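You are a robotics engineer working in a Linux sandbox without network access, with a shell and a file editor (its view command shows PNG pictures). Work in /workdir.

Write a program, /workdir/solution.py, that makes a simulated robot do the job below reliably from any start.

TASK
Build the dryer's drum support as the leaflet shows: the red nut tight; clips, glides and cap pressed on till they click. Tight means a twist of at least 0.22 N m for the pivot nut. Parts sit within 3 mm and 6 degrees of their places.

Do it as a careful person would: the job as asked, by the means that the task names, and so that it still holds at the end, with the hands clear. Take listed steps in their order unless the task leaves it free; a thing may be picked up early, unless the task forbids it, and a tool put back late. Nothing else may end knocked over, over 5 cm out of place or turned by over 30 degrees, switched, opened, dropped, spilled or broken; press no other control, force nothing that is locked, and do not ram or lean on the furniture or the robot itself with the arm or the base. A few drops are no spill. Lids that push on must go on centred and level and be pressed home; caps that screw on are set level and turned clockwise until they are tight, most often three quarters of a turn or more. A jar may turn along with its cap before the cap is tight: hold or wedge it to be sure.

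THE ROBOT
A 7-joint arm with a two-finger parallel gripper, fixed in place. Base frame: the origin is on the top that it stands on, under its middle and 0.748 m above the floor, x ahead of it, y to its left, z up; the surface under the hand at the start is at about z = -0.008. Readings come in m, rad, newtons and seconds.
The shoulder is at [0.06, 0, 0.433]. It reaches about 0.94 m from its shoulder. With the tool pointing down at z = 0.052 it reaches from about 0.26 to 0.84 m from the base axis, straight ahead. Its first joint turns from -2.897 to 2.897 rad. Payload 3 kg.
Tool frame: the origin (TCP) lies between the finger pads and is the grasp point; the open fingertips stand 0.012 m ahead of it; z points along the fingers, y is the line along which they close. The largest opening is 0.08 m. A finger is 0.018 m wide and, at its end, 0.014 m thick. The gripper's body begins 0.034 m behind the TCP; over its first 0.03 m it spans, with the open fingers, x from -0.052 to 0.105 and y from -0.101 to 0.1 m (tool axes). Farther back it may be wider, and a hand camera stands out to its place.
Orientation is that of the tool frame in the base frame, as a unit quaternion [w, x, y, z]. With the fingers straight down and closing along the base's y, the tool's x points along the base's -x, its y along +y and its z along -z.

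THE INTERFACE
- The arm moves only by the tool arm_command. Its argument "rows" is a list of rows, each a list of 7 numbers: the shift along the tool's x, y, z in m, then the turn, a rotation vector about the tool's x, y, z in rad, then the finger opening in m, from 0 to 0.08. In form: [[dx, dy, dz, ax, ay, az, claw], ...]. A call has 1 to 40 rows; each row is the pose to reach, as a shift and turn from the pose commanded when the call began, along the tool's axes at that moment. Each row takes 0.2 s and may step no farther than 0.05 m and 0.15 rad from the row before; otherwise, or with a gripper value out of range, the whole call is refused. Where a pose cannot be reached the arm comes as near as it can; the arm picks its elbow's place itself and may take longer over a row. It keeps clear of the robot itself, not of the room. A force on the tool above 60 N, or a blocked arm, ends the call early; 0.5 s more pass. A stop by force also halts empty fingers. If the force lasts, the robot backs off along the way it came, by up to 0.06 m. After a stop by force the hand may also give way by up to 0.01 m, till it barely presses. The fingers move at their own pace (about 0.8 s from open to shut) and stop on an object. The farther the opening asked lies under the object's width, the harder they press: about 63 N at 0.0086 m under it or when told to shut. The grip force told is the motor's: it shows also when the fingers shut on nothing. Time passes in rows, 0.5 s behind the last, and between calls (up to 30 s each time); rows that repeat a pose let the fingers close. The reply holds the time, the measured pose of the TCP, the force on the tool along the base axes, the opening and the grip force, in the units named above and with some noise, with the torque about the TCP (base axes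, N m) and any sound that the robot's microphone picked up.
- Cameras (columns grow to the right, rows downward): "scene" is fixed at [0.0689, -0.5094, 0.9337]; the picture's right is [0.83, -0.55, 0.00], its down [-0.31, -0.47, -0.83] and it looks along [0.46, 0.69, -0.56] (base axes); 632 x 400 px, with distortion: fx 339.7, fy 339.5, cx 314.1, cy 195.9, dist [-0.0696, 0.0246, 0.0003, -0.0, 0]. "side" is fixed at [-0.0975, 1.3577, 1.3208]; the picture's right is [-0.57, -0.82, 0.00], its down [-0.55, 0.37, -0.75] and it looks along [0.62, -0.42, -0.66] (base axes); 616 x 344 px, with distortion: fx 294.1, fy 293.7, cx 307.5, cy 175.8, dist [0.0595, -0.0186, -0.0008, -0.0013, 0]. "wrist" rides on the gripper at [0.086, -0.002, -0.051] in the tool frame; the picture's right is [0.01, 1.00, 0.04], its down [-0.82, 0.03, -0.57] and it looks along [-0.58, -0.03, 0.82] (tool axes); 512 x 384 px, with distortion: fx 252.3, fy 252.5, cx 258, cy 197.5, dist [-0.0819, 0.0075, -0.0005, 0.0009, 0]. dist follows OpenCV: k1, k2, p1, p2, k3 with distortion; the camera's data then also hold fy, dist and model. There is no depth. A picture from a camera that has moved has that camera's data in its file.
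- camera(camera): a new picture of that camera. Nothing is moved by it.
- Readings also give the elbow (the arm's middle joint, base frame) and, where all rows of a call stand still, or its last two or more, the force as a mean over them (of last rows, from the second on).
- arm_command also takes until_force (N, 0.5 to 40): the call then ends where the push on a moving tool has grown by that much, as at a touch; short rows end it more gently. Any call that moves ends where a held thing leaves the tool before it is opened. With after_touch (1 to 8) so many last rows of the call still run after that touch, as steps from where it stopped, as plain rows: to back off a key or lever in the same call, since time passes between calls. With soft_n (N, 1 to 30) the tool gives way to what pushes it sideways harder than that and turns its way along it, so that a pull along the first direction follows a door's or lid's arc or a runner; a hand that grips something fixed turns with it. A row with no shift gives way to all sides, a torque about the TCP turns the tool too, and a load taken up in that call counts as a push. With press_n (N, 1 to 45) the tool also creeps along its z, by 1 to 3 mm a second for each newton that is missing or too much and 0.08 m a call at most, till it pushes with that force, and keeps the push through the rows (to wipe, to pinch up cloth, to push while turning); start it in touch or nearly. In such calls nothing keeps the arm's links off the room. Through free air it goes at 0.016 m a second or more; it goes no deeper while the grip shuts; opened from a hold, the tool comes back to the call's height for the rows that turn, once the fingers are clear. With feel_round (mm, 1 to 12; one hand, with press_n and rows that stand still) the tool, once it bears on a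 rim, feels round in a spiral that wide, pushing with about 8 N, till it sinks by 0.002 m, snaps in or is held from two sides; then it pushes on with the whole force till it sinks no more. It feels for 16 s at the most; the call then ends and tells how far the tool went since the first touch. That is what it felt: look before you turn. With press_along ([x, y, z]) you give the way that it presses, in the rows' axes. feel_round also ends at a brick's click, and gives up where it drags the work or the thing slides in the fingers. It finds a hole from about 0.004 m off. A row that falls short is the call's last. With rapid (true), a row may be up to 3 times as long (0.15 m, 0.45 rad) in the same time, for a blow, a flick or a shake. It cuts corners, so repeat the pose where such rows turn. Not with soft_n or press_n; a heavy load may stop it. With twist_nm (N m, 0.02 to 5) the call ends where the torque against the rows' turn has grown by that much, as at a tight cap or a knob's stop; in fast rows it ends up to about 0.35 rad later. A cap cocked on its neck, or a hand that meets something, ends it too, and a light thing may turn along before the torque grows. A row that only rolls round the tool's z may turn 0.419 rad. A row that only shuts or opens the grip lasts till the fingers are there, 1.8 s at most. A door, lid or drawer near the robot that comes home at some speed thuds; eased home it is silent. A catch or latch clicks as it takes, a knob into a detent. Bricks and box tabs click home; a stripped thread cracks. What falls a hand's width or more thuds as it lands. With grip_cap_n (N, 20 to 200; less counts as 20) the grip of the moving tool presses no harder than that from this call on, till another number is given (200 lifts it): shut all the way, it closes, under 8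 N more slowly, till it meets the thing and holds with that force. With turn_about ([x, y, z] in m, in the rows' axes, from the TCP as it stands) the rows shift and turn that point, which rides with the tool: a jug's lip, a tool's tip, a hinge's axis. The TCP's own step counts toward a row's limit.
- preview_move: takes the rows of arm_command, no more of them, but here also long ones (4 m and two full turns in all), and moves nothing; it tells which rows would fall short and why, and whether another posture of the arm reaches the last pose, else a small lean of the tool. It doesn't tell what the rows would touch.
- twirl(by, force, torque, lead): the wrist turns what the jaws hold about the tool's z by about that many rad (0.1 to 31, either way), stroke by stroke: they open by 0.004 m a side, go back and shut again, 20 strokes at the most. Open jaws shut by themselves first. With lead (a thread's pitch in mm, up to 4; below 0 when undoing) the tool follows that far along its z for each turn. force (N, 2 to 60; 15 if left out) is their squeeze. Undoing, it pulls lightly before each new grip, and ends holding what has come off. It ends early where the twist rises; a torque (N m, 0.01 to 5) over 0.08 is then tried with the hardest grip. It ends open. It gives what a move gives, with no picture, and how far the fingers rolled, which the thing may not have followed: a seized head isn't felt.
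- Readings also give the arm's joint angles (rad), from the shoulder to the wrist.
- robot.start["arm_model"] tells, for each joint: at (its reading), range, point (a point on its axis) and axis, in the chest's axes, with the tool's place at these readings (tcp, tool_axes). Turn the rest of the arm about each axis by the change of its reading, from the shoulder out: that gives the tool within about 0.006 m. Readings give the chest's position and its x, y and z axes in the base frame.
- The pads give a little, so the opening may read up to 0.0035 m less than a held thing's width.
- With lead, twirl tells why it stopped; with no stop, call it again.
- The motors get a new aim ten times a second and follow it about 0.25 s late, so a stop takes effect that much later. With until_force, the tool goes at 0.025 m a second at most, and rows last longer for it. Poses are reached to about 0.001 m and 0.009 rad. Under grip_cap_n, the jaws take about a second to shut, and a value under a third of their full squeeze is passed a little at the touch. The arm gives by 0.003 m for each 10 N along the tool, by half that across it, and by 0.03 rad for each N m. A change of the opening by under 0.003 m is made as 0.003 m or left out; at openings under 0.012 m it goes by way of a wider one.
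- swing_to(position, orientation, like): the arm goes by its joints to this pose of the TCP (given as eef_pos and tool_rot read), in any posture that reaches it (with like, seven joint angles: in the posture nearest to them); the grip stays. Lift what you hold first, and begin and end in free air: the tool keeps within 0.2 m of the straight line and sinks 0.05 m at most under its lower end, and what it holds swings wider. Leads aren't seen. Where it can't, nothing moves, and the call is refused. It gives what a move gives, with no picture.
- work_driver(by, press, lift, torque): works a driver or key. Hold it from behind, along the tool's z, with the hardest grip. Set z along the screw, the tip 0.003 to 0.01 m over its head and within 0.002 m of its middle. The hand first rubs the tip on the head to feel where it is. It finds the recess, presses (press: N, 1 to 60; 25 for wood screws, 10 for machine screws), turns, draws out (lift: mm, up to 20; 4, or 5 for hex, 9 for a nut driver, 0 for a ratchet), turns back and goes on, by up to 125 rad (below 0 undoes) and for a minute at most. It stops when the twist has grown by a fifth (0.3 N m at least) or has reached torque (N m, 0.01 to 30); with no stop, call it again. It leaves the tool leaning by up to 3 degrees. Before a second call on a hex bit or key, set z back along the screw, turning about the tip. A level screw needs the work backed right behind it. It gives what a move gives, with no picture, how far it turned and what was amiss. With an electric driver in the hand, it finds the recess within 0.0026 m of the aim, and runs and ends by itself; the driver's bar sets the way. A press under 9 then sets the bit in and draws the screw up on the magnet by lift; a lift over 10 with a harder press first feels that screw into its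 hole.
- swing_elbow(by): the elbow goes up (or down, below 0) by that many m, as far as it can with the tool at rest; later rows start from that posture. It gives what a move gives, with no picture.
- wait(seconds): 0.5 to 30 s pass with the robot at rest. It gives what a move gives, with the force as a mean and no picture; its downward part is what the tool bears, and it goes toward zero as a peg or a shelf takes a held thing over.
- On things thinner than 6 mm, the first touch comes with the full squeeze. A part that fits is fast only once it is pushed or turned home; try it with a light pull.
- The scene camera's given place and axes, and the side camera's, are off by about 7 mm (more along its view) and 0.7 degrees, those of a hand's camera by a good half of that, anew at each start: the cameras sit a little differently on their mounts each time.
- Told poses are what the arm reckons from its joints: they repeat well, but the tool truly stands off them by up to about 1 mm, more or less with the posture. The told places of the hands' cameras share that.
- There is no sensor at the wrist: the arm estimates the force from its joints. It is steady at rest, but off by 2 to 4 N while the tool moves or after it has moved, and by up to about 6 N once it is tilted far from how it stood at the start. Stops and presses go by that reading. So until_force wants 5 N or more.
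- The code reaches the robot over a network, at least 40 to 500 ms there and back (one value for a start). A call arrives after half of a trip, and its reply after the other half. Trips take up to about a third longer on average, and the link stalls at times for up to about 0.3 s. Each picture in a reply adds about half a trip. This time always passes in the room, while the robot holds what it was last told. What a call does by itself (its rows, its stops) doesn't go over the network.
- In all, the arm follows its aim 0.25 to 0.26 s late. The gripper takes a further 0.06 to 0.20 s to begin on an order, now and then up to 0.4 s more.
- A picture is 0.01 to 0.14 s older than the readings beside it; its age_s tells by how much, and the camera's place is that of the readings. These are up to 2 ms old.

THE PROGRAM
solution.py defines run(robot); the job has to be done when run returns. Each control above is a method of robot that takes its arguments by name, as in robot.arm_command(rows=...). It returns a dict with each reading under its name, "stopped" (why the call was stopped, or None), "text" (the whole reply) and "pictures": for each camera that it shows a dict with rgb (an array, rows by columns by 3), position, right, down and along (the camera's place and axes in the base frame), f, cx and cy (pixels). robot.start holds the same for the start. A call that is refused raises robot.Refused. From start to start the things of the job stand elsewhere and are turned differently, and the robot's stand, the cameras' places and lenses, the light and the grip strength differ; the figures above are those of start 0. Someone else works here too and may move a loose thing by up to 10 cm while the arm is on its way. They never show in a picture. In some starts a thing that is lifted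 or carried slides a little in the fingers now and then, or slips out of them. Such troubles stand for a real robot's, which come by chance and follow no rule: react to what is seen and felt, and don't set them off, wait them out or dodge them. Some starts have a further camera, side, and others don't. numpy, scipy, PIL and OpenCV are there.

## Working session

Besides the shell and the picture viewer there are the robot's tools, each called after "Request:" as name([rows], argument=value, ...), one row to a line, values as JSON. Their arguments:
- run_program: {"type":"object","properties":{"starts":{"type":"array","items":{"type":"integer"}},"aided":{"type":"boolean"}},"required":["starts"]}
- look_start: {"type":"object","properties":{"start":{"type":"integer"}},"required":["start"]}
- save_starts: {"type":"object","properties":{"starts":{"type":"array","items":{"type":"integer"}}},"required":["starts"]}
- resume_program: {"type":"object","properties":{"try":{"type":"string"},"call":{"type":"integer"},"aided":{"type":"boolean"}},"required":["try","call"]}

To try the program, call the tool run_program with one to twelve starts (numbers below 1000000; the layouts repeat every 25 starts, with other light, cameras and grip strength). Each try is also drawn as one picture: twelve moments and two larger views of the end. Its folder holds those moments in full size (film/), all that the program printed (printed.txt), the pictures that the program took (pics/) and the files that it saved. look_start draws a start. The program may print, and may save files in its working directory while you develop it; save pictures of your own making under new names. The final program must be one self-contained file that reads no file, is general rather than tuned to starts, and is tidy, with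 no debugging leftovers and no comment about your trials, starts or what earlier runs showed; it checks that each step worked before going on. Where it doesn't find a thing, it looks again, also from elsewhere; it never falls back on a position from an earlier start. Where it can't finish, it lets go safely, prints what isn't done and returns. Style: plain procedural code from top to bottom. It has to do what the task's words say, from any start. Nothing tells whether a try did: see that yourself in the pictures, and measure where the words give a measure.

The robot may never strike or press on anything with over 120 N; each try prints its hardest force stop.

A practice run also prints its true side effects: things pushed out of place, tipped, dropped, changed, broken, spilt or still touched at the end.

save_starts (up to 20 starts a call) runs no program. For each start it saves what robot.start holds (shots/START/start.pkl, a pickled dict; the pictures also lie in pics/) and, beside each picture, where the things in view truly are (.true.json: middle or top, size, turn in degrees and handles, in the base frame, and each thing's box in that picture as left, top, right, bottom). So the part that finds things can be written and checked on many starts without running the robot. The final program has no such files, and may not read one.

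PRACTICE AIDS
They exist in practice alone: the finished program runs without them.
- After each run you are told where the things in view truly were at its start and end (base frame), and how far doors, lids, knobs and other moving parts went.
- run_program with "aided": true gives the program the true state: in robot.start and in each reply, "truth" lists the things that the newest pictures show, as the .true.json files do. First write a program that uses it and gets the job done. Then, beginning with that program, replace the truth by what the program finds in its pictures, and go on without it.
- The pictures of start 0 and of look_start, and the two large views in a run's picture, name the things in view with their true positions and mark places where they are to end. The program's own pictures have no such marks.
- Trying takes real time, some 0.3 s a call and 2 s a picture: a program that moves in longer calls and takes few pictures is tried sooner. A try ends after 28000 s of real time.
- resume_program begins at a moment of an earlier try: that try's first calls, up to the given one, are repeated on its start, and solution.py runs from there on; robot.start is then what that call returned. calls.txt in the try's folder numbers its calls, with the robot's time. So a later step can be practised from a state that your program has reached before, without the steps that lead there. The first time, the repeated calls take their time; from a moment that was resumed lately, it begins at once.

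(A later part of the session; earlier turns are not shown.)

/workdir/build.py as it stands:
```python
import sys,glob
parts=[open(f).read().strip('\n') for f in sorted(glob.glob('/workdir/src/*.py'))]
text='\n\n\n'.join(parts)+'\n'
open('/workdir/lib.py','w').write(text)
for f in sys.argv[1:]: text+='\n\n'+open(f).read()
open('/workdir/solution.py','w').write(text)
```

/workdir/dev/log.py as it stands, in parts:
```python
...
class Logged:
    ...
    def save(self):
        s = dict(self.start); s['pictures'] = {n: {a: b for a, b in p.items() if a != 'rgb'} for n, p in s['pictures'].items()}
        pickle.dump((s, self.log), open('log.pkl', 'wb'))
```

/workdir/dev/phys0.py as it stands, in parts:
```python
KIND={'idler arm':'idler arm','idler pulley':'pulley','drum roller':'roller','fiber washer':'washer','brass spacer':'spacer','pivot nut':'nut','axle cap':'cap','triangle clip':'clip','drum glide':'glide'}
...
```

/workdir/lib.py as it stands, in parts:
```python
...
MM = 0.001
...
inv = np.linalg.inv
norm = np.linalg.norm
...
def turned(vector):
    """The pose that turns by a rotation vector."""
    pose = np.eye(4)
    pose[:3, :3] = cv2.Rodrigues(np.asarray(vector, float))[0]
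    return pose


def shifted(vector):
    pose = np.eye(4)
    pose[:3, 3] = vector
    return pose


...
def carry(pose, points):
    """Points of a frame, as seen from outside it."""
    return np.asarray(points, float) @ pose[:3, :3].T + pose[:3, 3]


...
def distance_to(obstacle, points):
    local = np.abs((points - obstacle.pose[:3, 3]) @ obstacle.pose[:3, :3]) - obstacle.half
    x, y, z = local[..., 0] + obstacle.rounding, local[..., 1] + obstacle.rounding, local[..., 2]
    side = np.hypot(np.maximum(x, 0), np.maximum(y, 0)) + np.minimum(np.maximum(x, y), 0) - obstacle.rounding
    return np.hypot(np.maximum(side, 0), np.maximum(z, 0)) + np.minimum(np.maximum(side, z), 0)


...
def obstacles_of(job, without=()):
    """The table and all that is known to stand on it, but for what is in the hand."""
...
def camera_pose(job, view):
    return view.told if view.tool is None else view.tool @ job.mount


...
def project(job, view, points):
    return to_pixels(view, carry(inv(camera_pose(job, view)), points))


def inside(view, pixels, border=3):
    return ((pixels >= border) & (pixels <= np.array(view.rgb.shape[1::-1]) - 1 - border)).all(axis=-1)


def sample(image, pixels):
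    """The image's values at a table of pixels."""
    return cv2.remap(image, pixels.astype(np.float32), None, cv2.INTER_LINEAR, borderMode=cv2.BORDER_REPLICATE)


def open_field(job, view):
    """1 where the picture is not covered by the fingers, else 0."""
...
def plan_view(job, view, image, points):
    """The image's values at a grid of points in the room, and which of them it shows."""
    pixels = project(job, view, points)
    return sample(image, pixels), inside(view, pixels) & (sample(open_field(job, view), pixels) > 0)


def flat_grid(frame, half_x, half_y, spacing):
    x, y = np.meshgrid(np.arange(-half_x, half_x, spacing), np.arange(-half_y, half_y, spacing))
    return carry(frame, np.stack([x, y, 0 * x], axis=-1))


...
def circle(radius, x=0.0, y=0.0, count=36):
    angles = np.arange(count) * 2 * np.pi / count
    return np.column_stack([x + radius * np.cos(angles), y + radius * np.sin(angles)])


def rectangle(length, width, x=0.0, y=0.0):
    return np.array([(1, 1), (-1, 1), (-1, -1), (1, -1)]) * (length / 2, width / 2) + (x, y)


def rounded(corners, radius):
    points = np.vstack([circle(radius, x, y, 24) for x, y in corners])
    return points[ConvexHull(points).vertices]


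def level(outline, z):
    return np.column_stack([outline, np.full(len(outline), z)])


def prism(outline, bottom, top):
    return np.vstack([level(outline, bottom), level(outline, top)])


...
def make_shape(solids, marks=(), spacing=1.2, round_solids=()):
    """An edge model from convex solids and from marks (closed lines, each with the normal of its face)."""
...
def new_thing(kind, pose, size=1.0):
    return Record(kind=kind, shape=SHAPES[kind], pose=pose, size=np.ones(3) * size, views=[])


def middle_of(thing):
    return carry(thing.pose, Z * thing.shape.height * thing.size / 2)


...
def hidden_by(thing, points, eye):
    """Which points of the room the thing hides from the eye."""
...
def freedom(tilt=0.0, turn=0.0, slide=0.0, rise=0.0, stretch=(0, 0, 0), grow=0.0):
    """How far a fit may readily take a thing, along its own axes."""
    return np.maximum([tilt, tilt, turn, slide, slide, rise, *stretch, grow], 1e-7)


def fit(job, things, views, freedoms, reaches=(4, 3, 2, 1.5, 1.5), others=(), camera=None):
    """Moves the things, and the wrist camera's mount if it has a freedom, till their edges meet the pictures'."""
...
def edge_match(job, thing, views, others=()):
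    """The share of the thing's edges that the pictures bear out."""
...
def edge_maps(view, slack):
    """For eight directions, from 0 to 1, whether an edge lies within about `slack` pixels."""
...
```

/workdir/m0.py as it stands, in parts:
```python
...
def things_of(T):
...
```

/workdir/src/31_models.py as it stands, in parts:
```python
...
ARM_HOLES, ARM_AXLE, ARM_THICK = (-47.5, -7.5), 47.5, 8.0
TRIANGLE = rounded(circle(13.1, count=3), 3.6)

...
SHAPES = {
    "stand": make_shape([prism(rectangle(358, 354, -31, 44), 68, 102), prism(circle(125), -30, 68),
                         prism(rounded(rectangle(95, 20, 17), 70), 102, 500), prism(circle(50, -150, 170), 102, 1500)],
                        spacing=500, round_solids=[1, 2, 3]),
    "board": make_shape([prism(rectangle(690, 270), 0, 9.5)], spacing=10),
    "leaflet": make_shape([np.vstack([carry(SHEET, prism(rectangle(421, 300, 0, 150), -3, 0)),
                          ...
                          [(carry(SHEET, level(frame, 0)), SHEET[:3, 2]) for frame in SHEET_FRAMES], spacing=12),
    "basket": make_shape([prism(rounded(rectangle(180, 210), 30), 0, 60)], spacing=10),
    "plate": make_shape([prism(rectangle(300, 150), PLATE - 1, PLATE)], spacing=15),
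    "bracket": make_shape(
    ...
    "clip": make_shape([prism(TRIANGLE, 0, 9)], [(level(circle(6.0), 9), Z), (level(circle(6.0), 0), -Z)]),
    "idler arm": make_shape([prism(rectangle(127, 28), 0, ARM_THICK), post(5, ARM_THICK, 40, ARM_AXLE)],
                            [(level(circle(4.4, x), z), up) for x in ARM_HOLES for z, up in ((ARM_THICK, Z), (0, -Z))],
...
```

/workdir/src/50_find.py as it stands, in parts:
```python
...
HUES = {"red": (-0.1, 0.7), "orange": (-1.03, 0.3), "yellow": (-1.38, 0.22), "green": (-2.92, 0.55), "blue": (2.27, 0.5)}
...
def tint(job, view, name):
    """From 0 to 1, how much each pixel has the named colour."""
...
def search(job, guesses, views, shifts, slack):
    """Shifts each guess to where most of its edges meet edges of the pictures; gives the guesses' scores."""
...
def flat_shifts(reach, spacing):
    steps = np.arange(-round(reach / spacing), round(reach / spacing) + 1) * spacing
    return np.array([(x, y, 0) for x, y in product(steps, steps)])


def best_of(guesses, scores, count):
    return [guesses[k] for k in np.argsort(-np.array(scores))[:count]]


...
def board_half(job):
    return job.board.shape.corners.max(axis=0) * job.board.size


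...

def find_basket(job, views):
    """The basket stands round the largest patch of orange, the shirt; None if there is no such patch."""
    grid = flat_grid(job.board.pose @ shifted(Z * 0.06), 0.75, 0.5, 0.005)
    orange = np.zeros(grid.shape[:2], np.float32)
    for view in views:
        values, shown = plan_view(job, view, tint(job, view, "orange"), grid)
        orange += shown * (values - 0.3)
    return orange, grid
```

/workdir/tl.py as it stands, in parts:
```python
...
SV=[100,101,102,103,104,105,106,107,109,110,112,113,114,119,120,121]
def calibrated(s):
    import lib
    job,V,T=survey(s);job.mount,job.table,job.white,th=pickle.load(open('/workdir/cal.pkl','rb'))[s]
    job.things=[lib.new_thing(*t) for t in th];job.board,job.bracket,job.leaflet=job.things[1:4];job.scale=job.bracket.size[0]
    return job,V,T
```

View /workdir/v/a.png

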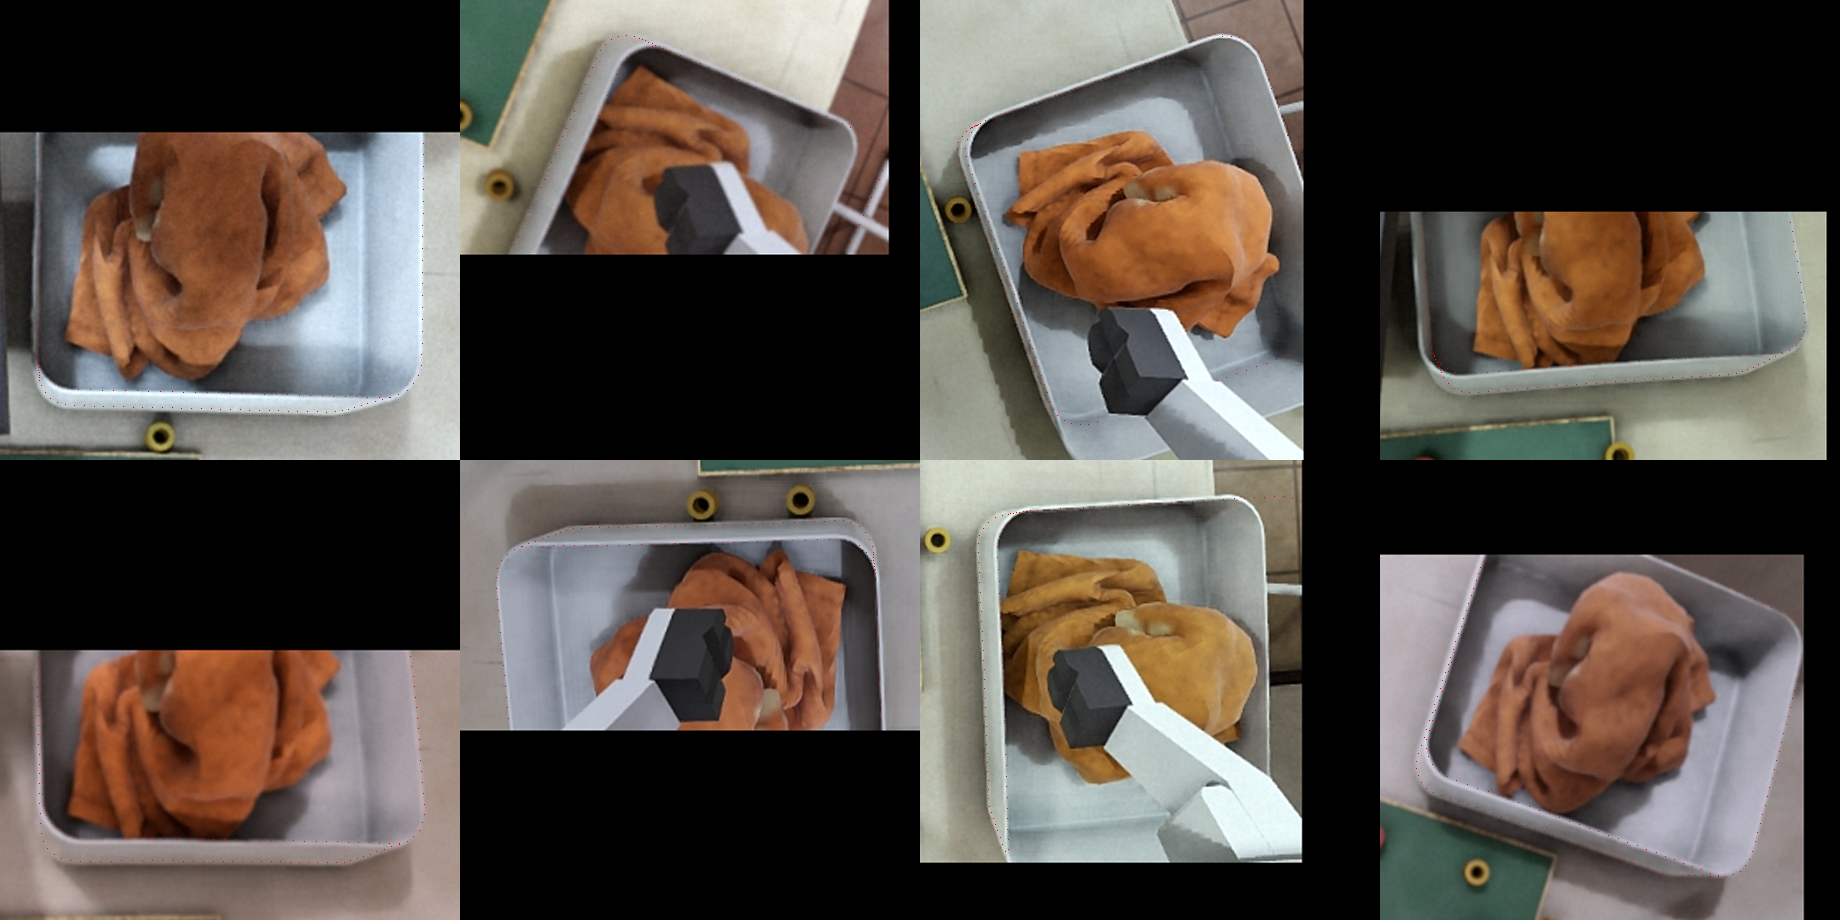

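```bash
cd /workdir && python3 - <<'E'
p='src/31_models.py';s=open(p).read()
s=s.replace('''    "basket": make_shape([prism(rounded(rectangle(180, 210), 30), 0, 60)], spacing=10),
''','''    "rim": make_shape([prism(TUB, 59, 60)], spacing=8),
    "basket": make_shape([prism(TUB, 0, 61), prism(rectangle(150, 110), 61, 95), prism(rectangle(110, 70), 95, 118)],
                         spacing=50),
    "stick": make_shape([prism(rectangle(8, 50), 0, STICK)], spacing=50),
''').replace('''TRIANGLE = ''','''TUB, STICK = rounded(rectangle(184, 222), 25), 8.0
TRIANGLE = ''')
open(p,'w').write(s)
p='src/50_find.py';s=open(p).read()
s=s[:s.index('def find_basket')]+'''def find_basket(job, views):
    """The basket stands off the board's left end, as seen when facing the leaflet."""
    guesses = [new_thing("rim", job.board.pose @ shifted((-0.5, 0.13, 0)), np.array([wide, long, 1]))
               for wide, long in product((0.95, 1.0, 1.05), repeat=2)]
    guesses = best_of(guesses, search(job, guesses, views, flat_shifts(0.05, 0.004), 2), 4)
    for guess in guesses:
        fit(job, [guess], views, [freedom(0, 0.02, 0.01, 0, (0.02, 0.02, 0.03))], (6, 4, 3, 2, 2), job.things)
    rim = max(guesses, key=lambda guess: edge_match(job, guess, views, job.things))
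    return new_thing("basket", rim.pose, rim.size)
'''
open(p,'w').write(s)
E
cat > src/55_parts.py <<'E'
# ---------------------------------------------------------------- finding the loose parts

COLOURS = {"idler arm": "orange", "roller": "black", "clip": "blue", "spacer": "yellow", "nut": "red", "washer": "red",
           "pulley": "grey", "glide": "grey", "cap": "black"}
SYMMETRY = {"glide": 2, "clip": 3, "idler arm": 1}
UPRIGHT, INVERTED, ON_SIDE, ON_END = np.eye(4), turned(X * np.pi), turned(X * np.pi / 2), turned(-Y * np.pi / 2)

# The faces that a part can lie on, each with the turn after which it looks the same again.
FACES = {
    "glide": [(UPRIGHT, np.pi), (INVERTED, np.pi), (ON_SIDE, 2 * np.pi), (ON_END, 2 * np.pi)],
    "spacer": [(UPRIGHT, 0), (ON_SIDE, np.pi)],
    "roller": [(UPRIGHT, 0), (INVERTED, 0), (ON_SIDE, 2 * np.pi)],
    "washer": [(UPRIGHT, 0)],
    "clip": [(UPRIGHT, 2 * np.pi / 3), (ON_END, np.pi)],
    "idler arm": [(UPRIGHT, 2 * np.pi), (ON_SIDE, 2 * np.pi), (inv(ON_SIDE), 2 * np.pi)],
    "nut": [(UPRIGHT, 0), (INVERTED, 0), (ON_SIDE, 2 * np.pi)],
    "pulley": [(UPRIGHT, 0), (ON_SIDE, np.pi)],
    "cap": [(UPRIGHT, 0), (INVERTED, 0), (ON_SIDE, 2 * np.pi)],
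}


def ground(job, points):
    """The height of the table, the board or the bracket's plate under the points."""
    height = np.full(points.shape[:-1], job.table)
    for thing in (job.board, job.bracket):
        corner = thing.shape.blocks[0][2] * thing.size
        local = carry(inv(thing.pose), points)
        local[..., 2] = corner[2]
        height = np.where((np.abs(local) <= corner).all(axis=-1), carry(thing.pose, local)[..., 2], height)
    return height


def heights_of(job, thing):
    """How high the thing's edge points stand over the ground."""
    points = carry(thing.pose, thing.shape.points * thing.size)
    return points[:, 2] - ground(job, points)


def laid(job, kind, turn, spot, lift=0.0):
    """A part with this orientation, lowered onto the ground at a spot."""
    part = new_thing(kind, turn, job.scale)
    part.pose = shifted(spot - middle_of(part)) @ part.pose
    part.pose = shifted(Z * (lift - heights_of(job, part).min())) @ part.pose
    return part


def board_edge(job, point):
    """How far a point lies outside the board's nearest edge, and the way out."""
    local = carry(inv(job.board.pose), point)[:2]
    outside = np.abs(local) - board_half(job)[:2]
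    axis = np.argmax(outside)
    return outside[axis], job.board.pose[:3, axis] * np.sign(local[axis])


def roughness(plan, width):
    """From 0 to 1, how much a plan shows edges of all directions round each of its points."""
    grey = np.log(cv2.GaussianBlur(plan.astype(np.float32).mean(axis=2), (0, 0), 0.7) + 30)
    dx, dy = cv2.Sobel(grey, -1, 1, 0) / 8, cv2.Sobel(grey, -1, 0, 1) / 8
    limit = dx * dx + dy * dy + 0.03 ** 2
    xx, yy, xy = (cv2.GaussianBlur(value / limit, (0, 0), width) for value in (dx * dx, dy * dy, dx * dy))
    return xx + yy - np.hypot(xx - yy, 2 * xy)


def make_plan(job, views, frame, half_x, half_y):
    """A grid a little over the ground and, for each view, its pixels and how well the view shows them."""
    grid = flat_grid(frame, half_x, half_y, 2 * MM)
    grid[..., 2] = cv2.blur(ground(job, grid), (9, 9)) + 0.012
    plan = Record(grid=grid, views=views, pixels=[], weights=[])
    coarse = grid[2::4, 2::4]
    for view in views:
        eye, pixels = camera_pose(job, view)[:3, 3], project(job, view, grid)
        hidden = np.any([hidden_by(thing, coarse.reshape(-1, 3), eye) for thing in job.things], axis=0)
        shown = 1 - cv2.resize(hidden.reshape(coarse.shape[:2]).astype(np.float32), grid.shape[1::-1])
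        plan.pixels.append(pixels)
        plan.weights.append((shown * inside(view, pixels) * sample(open_field(job, view), pixels)
                             / norm(grid - eye, axis=2) ** 3).astype(np.float32))
    return plan


def spots_of(job, kind, plan, count):
    """The places where the plan best shows something of this kind's colour and size."""
    width = min(SHAPES[kind].radius, 0.035) / (2 * MM)
    total, weights = 0.0, 3.0
    for view, pixels, weight in zip(plan.views, plan.pixels, plan.weights):
        colour = sample(tint(job, view, COLOURS[kind]), pixels) * (weight > 0)
        value = cv2.GaussianBlur(colour, (0, 0), 0.6 * width)
        if COLOURS[kind] == "grey":
            value *= roughness(sample(view.rgb, pixels), 0.8 * width)
        else:
            value -= cv2.GaussianBlur(colour, (0, 0), 1.4 * width)
        total, weights = total + value * weight, weights + weight
    value = total / weights
    peaks = (value == cv2.dilate(value, np.ones((int(width) * 2 + 1,) * 2))) & (value > 0.015)
    return plan.grid[peaks][np.argsort(-value[peaks])[:count]]


def views_of(job, spot, views, count):
    """The views that show a spot best."""
    good = []
    for view in views:
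        eye = camera_pose(job, view)[:3, 3]
        around = spot + level(circle(0.015, count=8), 0)
        shown = plan_view(job, view, open_field(job, view), around[None])[1].mean()
        if shown > 0.5 and not any(hidden_by(thing, spot[None], eye)[0] for thing in job.things):
            good.append((norm(eye - spot) / shown, view))
    return [view for _, view in sorted(good, key=lambda pair: pair[0])[:count]]


def guesses_at(job, kind, spot):
    """Groups of ways in which a part may lie at a spot, each with a handicap: on a face, a stick or the board's edge."""
    radius = SHAPES[kind].radius * job.scale
    outside, outward = board_edge(job, spot)
    for face, period in FACES[kind]:
        turns = [turned(Z * yaw) @ face for yaw in np.linspace(0, period, int(period * radius / 0.004) + 1, endpoint=False)]
        flat = spot + outward * radius * (1 if outside > 0 else 0)
        places = [flat] if abs(outside) > 0.006 else [spot + outward * 2 * radius, spot - outward * radius]
        for place, lift in product(places, (0, STICK * MM) if kind == "washer" else (0,)):
            group = [laid(job, kind, turn, place, lift) for turn in turns]
            for guess in group:
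                guess.pose = shifted(spot - place) @ guess.pose
            yield group, 0.0
        if -0.004 < outside < radius + 0.003:
            for share in (0.55, 0.9):
                tip = turned(np.cross(Z, outward) * np.arcsin(min(share * board_half(job)[2] / radius, 0.65)))
                yield [laid(job, kind, tip @ turn, spot) for turn in turns], 0.1


def resting(thing, tilt, turn, slide, rise):
    """The freedom of a thing that lies on any of its faces."""
    up = thing.pose[2, :3] ** 2
    return np.concatenate([tilt + up * (turn - tilt), slide + up * (rise - slide), np.zeros(4)]) + 1e-7


def colour_match(job, part, views):
    """How much more the part's outline holds of its colour than the fringe round it."""
    values = []
    for view in views:
        outline = np.zeros(view.rgb.shape[:2], np.uint8)
        for hull in part.shape.hulls:
            pixels = project(job, view, carry(part.pose, hull.corners * part.size))
            cv2.fillConvexPoly(outline, cv2.convexHull(np.rint(pixels).astype(np.int32)), 1)
        core = cv2.erode(outline, np.ones((3, 3), np.uint8))
        fringe = cv2.dilate(outline, np.ones((7, 7), np.uint8)) - cv2.dilate(outline, np.ones((3, 3), np.uint8))
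        colour = tint(job, view, COLOURS[part.kind])
        within, around = (cv2.mean(colour, mask & open_field(job, view))[0] for mask in (core, fringe))
        values.append(within * (1.6 if part.kind == "roller" else 1) - around * (COLOURS[part.kind] in HUES))
    return min(1.0, np.mean(values) / 0.7)


def likeness(job, part, views):
    return edge_match(job, part, views, job.things) * (0.4 + 0.6 * colour_match(job, part, views))


def part_at(job, kind, spot, views):
    """The part of this kind that best explains what the views show at a spot, with its score."""
    found = []
    for group, tilt in guesses_at(job, kind, spot):
        reach = 0.008 + 0.25 * group[0].shape.radius
        for guess in best_of(group, search(job, group, views[:2], flat_shifts(reach, 2 * MM), 2), 2):
            free = resting(guess, tilt, 0.1, 0.004, 0.0005 + 0.01 * tilt)
            fit(job, [guess], views, [free], (4, 3, 2, 1.5), job.things)
            guess.score = likeness(job, guess, views) - 0.3 * tilt
            found.append(guess)
    return found
E
cat > p1.py <<'E'
from m0 import *
import time,sys
def near(T,p):
    t=min([t for t in T if 'size' in t and 'board' not in t['name'] and 'bracket' not in t['name']],key=lambda t:norm(np.array(t['centre'])[:2]-p[:2]));return t,norm(np.array(t['centre'])[:2]-p[:2])
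if __name__=='__main__':
  for s in SV:
    job,V,T=calibrated(s);t0=time.time()
    job.things.append(find_basket(job,V[:7]));U=V[3:]
    plan=make_plan(job,U,job.board.pose,.5,.36);t1=time.time();out=[]
    for kind in COLOURS:
        sp=spots_of(job,kind,plan,12)
        tt=[t for t in T if KIND.get(t['name'])==kind]
        r=[]
        for t in tt:
            d=norm(sp[:,:2]-t['centre'][:2],axis=1);k=np.argmin(d);r.append(f'{k}:{d[k]*1e3:.0f}')
        out.append(kind[:4]+' '+','.join(r))
        job.things+=[t for t in things_of(T) if t.kind==kind]
    print(s,' '.join(out),round(t1-t0,1),round(time.time()-t1,1))
E
python3 build.py && python3 s0.py | cut -c1-3,60- && python3 p1.py
```

```text
1001] [-3.2 -3.2 -1.5] tab 0.2 lf [-0.07 -0.34]  0.66 t 1 0 1
101 [-4.3 -2.3  5.5] tab -0.3 lf [-0.05  0.32]  0.51 t 1 0 1
102[-1.8 -2.1  5.3] tab -0.4 lf [-0.08 -0.34] [-1. -1.] 0.7 t 1 0 1
103] [-1.1  2.3 -7.9] tab -0.4 lf [0.13 0.3 ] [-0.  1.] 0.59 t 1 0 1
1045] [-2.7 -0.8  4.5] tab -0.7 lf [-0.08 -0.31]  0.57 t 1 0 1
10514] [-3.1  2.1  3.9] tab -0.8 lf [ 0.05 -0.34] [-1.  0.] 0.7 t 1 0 1
1065] [ 4.3 -2.4  2.7] tab -0.7 lf [-0.06  0.31]  0.69 t 1 0 1
107-4.8 -0.   0.8] tab 1.8 lf [-0.1   0.31] [1. 1.] 0.58 t 1 0 1
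1091] [0.2 1.7 2.6] tab 0.1 lf [0.04 0.29] [1. 0.] 0.65 t 1 0 1
110 [-4.1 -0.3  4.4] tab 0.5 lf [-0.04 -0.32] [ 2. -1.] 0.65 t 1 0 1
112] [ 0.9  1.5 -3.8] tab -0.4 lf [ 0.04 -0.31] [-2. -0.] 0.6 t 1 0 1
1134] [-1.1 -0.1 -4.5] tab -1.0 lf [0.03 0.33] [-0. -1.] 0.63 t 1 0 1
11427] [ 0.3  7.6 -3.8] tab 0.3 lf [ 0.14 -0.3 ] [ 0. -0.] 0.62 t 1 0 1
119-2.2 -1.8  3.3] tab -0.9 lf [-0.05 -0.33] [-2. -0.] 0.61 t 1 0 1
120[-1.2 -1.3 -3.1] tab 0.3 lf [ 0.13 -0.32] [1. 1.] 0.51 t 1 0 1
1215] [-1.6  3.  -4.2] tab -0.2 lf [-0.03 -0.32]  0.67 t 1 0 1
100 idle 0:5 roll 2:24,3:23 clip 0:4,1:9 spac 1:2,0:3 nut 0:2 wash 1:2,2:2 pull 2:5 glid 8:57,3:32 cap 0:4 0.7 0.9
101 idle 0:11 roll 1:23,0:19 clip 1:3,0:1 spac 1:2,0:1 nut 0:0 wash 1:2,2:4 pull 2:2 glid 4:83,4:11 cap 0:0 0.7 0.8
102 idle 0:31 roll 1:23,0:28 clip 1:4,0:1 spac 0:3,1:11 nut 0:1 wash 2:3,1:2 pull 2:6 glid 8:78,2:15 cap 0:1 0.7 0.8
103 idle 0:24 roll 1:35,0:27 clip 0:3,1:3 spac 1:1,0:2 nut 0:1 wash 1:0,2:1 pull 2:2 glid 3:19,2:38 cap 0:5 0.7 0.9
104 idle 0:24 roll 1:27,0:25 clip 0:3,1:3 spac 1:3,0:0 nut 0:1 wash 2:1,1:3 pull 3:15 glid 7:10,7:123 cap 0:5 0.7 0.9
105 idle 0:26 roll 0:25,1:25 clip 1:6,0:5 spac 0:2,1:2 nut 0:1 wash 2:3,1:1 pull 2:2 glid 6:14,8:15 cap 0:2 0.6 0.9
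106 idle 0:29 roll 2:25,0:22 clip 0:3,1:2 spac 0:1,1:1 nut 0:1 wash 1:2,2:1 pull 2:3 glid 9:11,6:66 cap 0:2 0.7 0.9
107 idle 0:18 roll 1:19,4:18 clip 1:8,0:3 spac 0:1,1:0 nut 0:1 wash 1:1,2:3 pull 2:12 glid 10:115,6:20 cap 0:4 0.7 0.9
109 idle 0:18 roll 3:23,1:33 clip 0:7,1:2 spac 1:0,0:5 nut 0:0 wash 2:2,1:1 pull 4:18 glid 2:129,2:15 cap 0:3 0.7 0.8
110 idle 0:8 roll 0:26,1:25 clip 1:9,0:2 spac 1:2,0:1 nut 0:0 wash 1:2,2:3 pull 2:4 glid 4:20,10:9 cap 0:1 0.7 0.9
112 idle 0:2 roll 0:29,1:27 clip 1:3,0:1 spac 0:1,1:2 nut 0:1 wash 1:2,2:1 pull 2:3 glid 6:52,2:7 cap 0:3 0.7 0.8
113 idle 0:22 roll 3:25,5:26 clip 1:1,0:4 spac 0:2,1:1 nut 0:1 wash 1:3,2:1 pull 2:3 glid 8:12,9:115 cap 0:2 0.7 0.8
114 idle 0:22 roll 1:25,2:19 clip 0:5,1:1 spac 0:3,1:3 nut 0:2 wash 2:2,1:1 pull 2:3 glid 2:24,7:18 cap 0:1 0.7 0.9
119 idle 0:31 roll 2:23,0:21 clip 1:4,0:2 spac 0:1,1:1 nut 0:1 wash 1:2,2:4 pull 2:5 glid 3:87,3:13 cap 0:1 0.7 0.9
120 idle 0:7 roll 0:21,1:22 clip 1:5,0:3 spac 0:2,1:2 nut 0:1 wash 1:2,2:5 pull 2:4 glid 6:126,7:15 cap 0:0 0.7 0.9
121 idle 0:25 roll 1:22,0:21 clip 0:6,1:3 spac 0:2,1:0 nut 0:1 wash 2:0,1:1 pull 2:3 glid 8:12,3:14 cap 0:2 0.7 0.9
```

```bash
cd /workdir && cat > p2.py <<'E'
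from m0 import *
ims=[]
for s in SV:
    job,V,T=calibrated(s)
    for t in T:
        if 'glide' in t['name']:
            c=np.array(t['centre']);vs=views_of(job,c+Z*.005,V[3:],1)
            v=vs[0];p=project(job,v,c);f=3;h=30
            M=np.array([[f,0,-(p[0]-h)*f],[0,f,-(p[1]-h)*f]])
            ims.append(cv2.warpAffine(v.rgb,M,(2*h*f,2*h*f),flags=cv2.INTER_CUBIC))
save('a',grid(ims,8))
E
python3 p2.py
```

```text
(no output)
```

View /workdir/v/a.png

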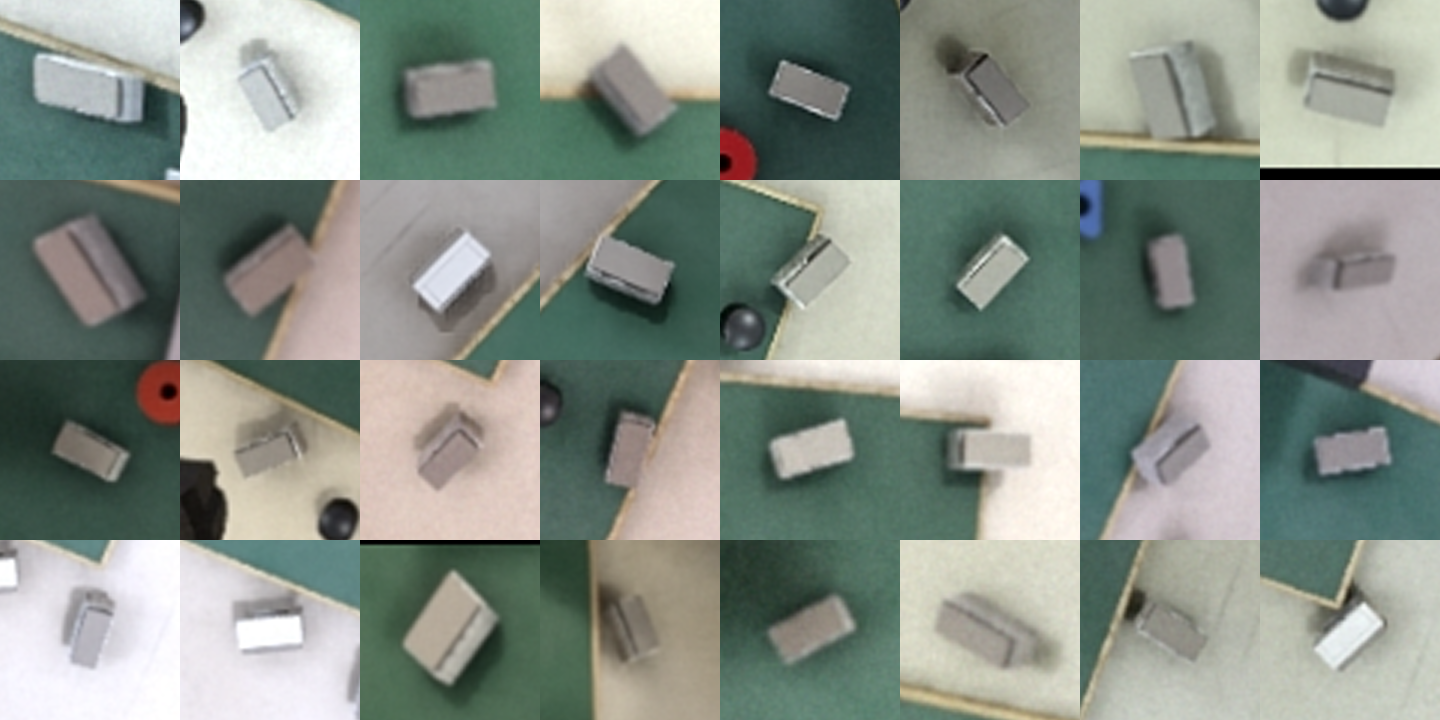

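```bash
cd /workdir && python3 - <<'E'
p='src/55_parts.py';s=open(p).read()
a=s.index('def roughness');b=s.index('def views_of')
s=s[:a]+'''def make_plans(job, views, frame, half_x, half_y):
    """A grid a little over the ground, and each view drawn on it, with weights for how well it shows the points."""
    grid = flat_grid(frame, half_x, half_y, CELL)
    grid[..., 2] = cv2.blur(ground(job, grid), (7, 7)) + 0.015
    coarse, plans = grid[2::5, 2::5], []
    for view in views:
        eye, pixels = camera_pose(job, view)[:3, 3], project(job, view, grid)
        hidden = np.any([hidden_by(thing, coarse.reshape(-1, 3), eye) for thing in job.things], axis=0)
        shown = 1 - cv2.resize(hidden.reshape(coarse.shape[:2]).astype(np.float32), grid.shape[1::-1])
        weight = shown * inside(view, pixels) * sample(open_field(job, view), pixels) / norm(grid - eye, axis=2) ** 3
        plans.append(Record(view=view, pixels=pixels, rgb=sample(view.rgb, pixels), weight=np.float32(weight), maps={}))
    return grid, plans


def outlines(plans, length, width):
    """For each of eight directions, how well edges close round each point at this length and width."""
    edges = sum(edge_maps(plan, 2) * plan.weight for plan in plans) / (3 + sum(plan.weight for plan in plans))

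    def both_sides(k, distance):
        step = np.rint(circle(distance / 2 / CELL, count=16)[k, ::-1]).astype(int)
        blurred = cv2.GaussianBlur(edges[k], (0, 0), 1)
        return np.roll(blurred, step, axis=(0, 1)) * np.roll(blurred, -step, axis=(0, 1))

    return np.array([np.sqrt(both_sides(k, length) * both_sides((k + 4) % 8, width)) for k in range(8)])


def spots_of(job, kind, grid, plans):
    """The free places where the plans show something of this kind's colour and size, the likeliest first."""
    length, width = np.ptp(SHAPES[kind].corners, axis=0)[:2] * job.scale
    colour = (sum(sample(tint(job, plan.view, COLOURS[kind]), plan.pixels) * plan.weight for plan in plans)
              / (3 + sum(plan.weight for plan in plans)))
    value = cv2.GaussianBlur(colour, (0, 0), 0.3 * width / CELL)
    if kind == "glide":
        value *= outlines(plans, length - MM, width - MM).max(axis=0)
    elif kind in ("roller", "pulley"):
        value *= outlines(plans, length, width).mean(axis=0) + 0.3 * outlines(plans, length, 0.02).max(axis=0)
    else:
        value = np.maximum(0, value - cv2.GaussianBlur(colour, (0, 0), 0.7 * width / CELL))
    value = cv2.GaussianBlur(value, (0, 0), 0.3 * length / CELL if kind == "idler arm" else 1)
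    peaks = (value == cv2.dilate(value, np.ones((int(width / CELL) | 1,) * 2))) & (value > 0.015)
    return grid[peaks][np.argsort(-value[peaks])]


def is_taken(job, spot):
    """Whether a spot lies in or right by something that is known already."""
    return any(distance_to(obstacle, spot - Z * 0.008) < 0.004
               for obstacle in obstacles_of(job, [job.board, job.bracket])[1:])


'''+s[b:]
s=s.replace('SYMMETRY = {"glide": 2, "clip": 3, "idler arm": 1}\n','CELL = 1.5 * MM\n')
open(p,'w').write(s)
p='p1.py';s=open(p).read()
s=s.replace('plan=make_plan(','plan=make_plans(').replace('sp=spots_of(job,kind,plan,12)','sp=np.array([p for p in spots_of(job,kind,*plan)[:20] if not is_taken(job,p)])')
open(p,'w').write(s)
E
python3 build.py && python3 p1.py
```

```text
100 idle 0:4 roll 0:4,1:3 clip 0:6,1:9 spac 1:4,0:4 nut 0:2 wash 0:3,1:3 pull 0:2 glid 0:2,1:2 cap 0:6 0.9 1.6
101 idle 0:10 roll 1:2,0:4 clip 1:2,0:1 spac 1:4,0:3 nut 0:1 wash 0:3,1:4 pull 0:3 glid 0:2,1:1 cap 0:2 0.8 1.4
102 idle 0:10 roll 1:3,0:6 clip 1:7,0:3 spac 0:1,1:11 nut 0:0 wash 0:3,1:3 pull 1:10 glid 0:2,3:1 cap 0:3 0.8 1.4
103 idle 0:5 roll 1:4,0:3 clip 0:4,1:2 spac 1:1,0:4 nut 0:1 wash 1:1,0:2 pull 0:4 glid 0:2,2:2 cap 0:4 0.8 1.5
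104 idle 0:2 roll 1:7,0:5 clip 0:3,1:3 spac 1:3,0:2 nut 0:1 wash 1:1,0:2 pull 0:10 glid 0:1,1:1 cap 0:6 0.8 1.4
105 idle 0:9 roll 0:4,1:2 clip 1:7,0:5 spac 0:3,1:1 nut 0:1 wash 0:2,1:3 pull 0:1 glid 0:1,1:2 cap 0:1 0.8 1.5
106 idle 0:5 roll 1:5,0:6 clip 0:3,1:3 spac 0:2,1:2 nut 0:1 wash 0:1,1:3 pull 0:2 glid 4:2,0:1 cap 0:3 0.8 1.5
107 idle 0:16 roll 1:1,0:2 clip 1:8,0:5 spac 0:2,1:2 nut 0:2 wash 0:2,1:4 pull 0:3 glid 0:1,1:0 cap 0:5 0.8 1.5
109 idle 0:5 roll 1:2,0:3 clip 0:9,1:2 spac 1:1,0:3 nut 0:1 wash 1:3,0:4 pull 1:5 glid 0:2,1:1 cap 0:3 0.9 1.5
110 idle 0:5 roll 0:4,1:1 clip 1:10,0:4 spac 1:1,0:2 nut 0:1 wash 0:4,1:4 pull 0:3 glid 0:1,1:1 cap 0:2 0.8 1.5
112 idle 0:4 roll 1:2,0:1 clip 1:3,0:1 spac 0:3,1:1 nut 0:1 wash 1:4,0:4 pull 0:4 glid 0:2,2:5 cap 0:3 0.9 1.5
113 idle 0:4 roll 1:0,0:5 clip 1:0,0:4 spac 0:3,1:0 nut 0:1 wash 0:4,1:4 pull 0:6 glid 1:6,0:2 cap 0:3 0.8 1.4
114 idle 0:6 roll 1:4,0:4 clip 0:6,1:4 spac 0:2,1:4 nut 0:2 wash 1:3,0:3 pull 0:3 glid 1:1,0:2 cap 0:3 0.8 1.5
119 idle 0:6 roll 1:3,0:3 clip 1:4,0:3 spac 0:3,1:2 nut 0:1 wash 0:4,1:2 pull 0:4 glid 0:1,1:1 cap 0:3 0.8 1.4
120 idle 0:7 roll 1:4,0:2 clip 1:6,0:4 spac 1:4,0:2 nut 0:1 wash 0:3,1:6 pull 0:3 glid 0:2,1:2 cap 0:1 0.8 1.4
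121 idle 0:10 roll 1:5,0:4 clip 0:6,1:4 spac 0:3,1:2 nut 0:2 wash 1:2,0:1 pull 0:5 glid 1:2,0:1 cap 0:2 0.9 1.5
```

```bash
cd /workdir && cat > p3.py <<'E'
from p1 import *
for s in [int(a) for a in sys.argv[1:]] or SV:
    job,V,T=calibrated(s);t0=time.time()
    job.things.append(find_basket(job,V[:7]));U=V[3:]
    plan=make_plans(job,U,job.board.pose,.5,.36);out=[]
    for kind in COLOURS:
        n=len([t for t in T if KIND.get(t['name'])==kind])
        sp=[p for p in spots_of(job,kind,*plan)[:30] if not is_taken(job,p)][:n+4];R=[]
        for p in sp:
            vs=views_of(job,p,U,3)
            if not vs: continue
            F=sorted(part_at(job,kind,p,vs),key=lambda g:-g.score);g=F[0]
            alt=[f.score for f in F if abs(f.pose[2,2]-g.pose[2,2])>.5];g.m=g.score-(alt[0] if alt else 0);R.append(g)
        R.sort(key=lambda g:-g.score);r=[]
        for g in R[:n]:
            t,d=near(T,middle_of(g));e=np.degrees(np.arccos(np.clip(g.pose[2,2],-1,1)))-t['tilt'];dz=(middle_of(g)[2]-t['centre'][2])*1e3
            r.append(f'{g.score:.2f}'[1:]+('' if KIND.get(t['name'])==kind and d<.005 else '!!WRONG')+(f'(tilt {t["tilt"]}{e:+.0f} m{g.m:.2f})' if abs(e)>5 else '')+(f'(dz{dz:.0f})' if abs(dz)>3 else ''))
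        out.append(kind[:4]+' '+','.join(r)+'/'+(f'{R[n].score:.2f}'[1:] if len(R)>n else ''))
        job.things+=R[:n]
    print(s,' '.join(out),round(time.time()-t0))
E
python3 p3.py 100 101 102 103 104 105 106 107 > /tmp/a & python3 p3.py 109 110 112 113 114 119 120 121 > /tmp/b; wait; cat /tmp/a /tmp/b
```

```text
100 idle .89/ roll .84,.82/.27 clip .88,.86/ spac .88,.87/.17 nut .89/.55 wash .84,.84/ pull .79/.35 glid .73,.70/.54 cap .89/.65 20
101 idle .82/.15 roll .79,.78/ clip .80,.77/ spac .80,.77/.15 nut .81/.52 wash .78,.77/ pull .74/.25 glid .68(tilt 0+90 m0.00),.64/.46 cap .78/.24 17
102 idle .83/.21 roll .88,.86/ clip .93,.92/ spac .86,.80/.29 nut .95/.55 wash .88,.87/ pull .49(tilt 12-12 m0.19)(dz-6)/.27 glid .78,.69/.51 cap .89/.29 25
103 idle .83/.16 roll .84,.76/ clip .86,.85/ spac .86,.86/.23 nut .86/.48 wash .84,.81/ pull .82/.28 glid .74,.72/.72 cap .85/.36 24
104 idle .77/.15 roll .81,.79/ clip .88,.79/ spac .87,.81/.20 nut .82/.54 wash .81,.80/ pull .43(tilt 11-11 m0.14)(dz-5)/.25 glid .65,.63/.45 cap .81/.27 24
105 idle .92/.25 roll .87,.86/.19 clip .91,.87/ spac .84,.83/.25 nut .92/.53 wash .84,.83/.12 pull .84/.83 glid .72,.71/.67 cap .83/.32 21
106 idle .88/ roll .89,.86/.16 clip .90,.89/ spac .91,.90/ nut .90/.60 wash .89,.87/ pull .84/.30 glid .75,.74/.71 cap .80/.37 15
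107 idle .69/ roll .81,.79/.23 clip .84,.83/ spac .76,.63/.30 nut .85/.58 wash .77,.73/ pull .75/.23 glid .72,.63/.63 cap .77(tilt 180-180 m0.02)/.41 19
109 idle .84/.20 roll .82,.77/.30 clip .91,.87/ spac .87,.85/.31 nut .88/.62 wash .86,.84/ pull .80/.29 glid .74,.68/.39 cap .85/.41 20
110 idle .85/.19 roll .84,.83/ clip .90,.82/ spac .93,.85/.17 nut .86/.56 wash .85,.85/ pull .83/.34 glid .74,.70/.45 cap .82/.64 17
112 idle .89/ roll .86,.84/.27 clip .88,.84/ spac .86,.84/ nut .91/.58 wash .84,.79/ pull .78/.30 glid .71,.70/.70 cap .87/.32 19
113 idle .74/.17 roll .87,.85/.25 clip .83,.83/ spac .86,.85/.22 nut .85/.54 wash .87,.86/ pull .80/.31 glid .74,.74/.74 cap .81/.50 29
114 idle .88/.16 roll .87,.83/.25 clip .74,.71/ spac .90,.86/.17 nut .95/.62 wash .88,.86/ pull .83/.36 glid .70,.69/.37 cap .85/.36 22
119 idle .81/ roll .84,.82/ clip .85,.79/ spac .86,.81/ nut .86/.58 wash .85,.84/ pull .82/.30 glid .74,.60(tilt 0+90 m0.02)/.60 cap .81/.29 17
120 idle .83/ roll .78,.77/.23 clip .86,.78/ spac .81,.69/.20 nut .82/.53 wash .80,.77/ pull .76/.28 glid .65,.64/.54 cap .76/.28 18
121 idle .89/ roll .83,.78/ clip .89,.89/ spac .90,.88/.22 nut .95/.55 wash .87,.84/.22 pull .85/.40 glid .71(tilt 90-90 m0.04),.67/.56 cap .77/.24 20
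```

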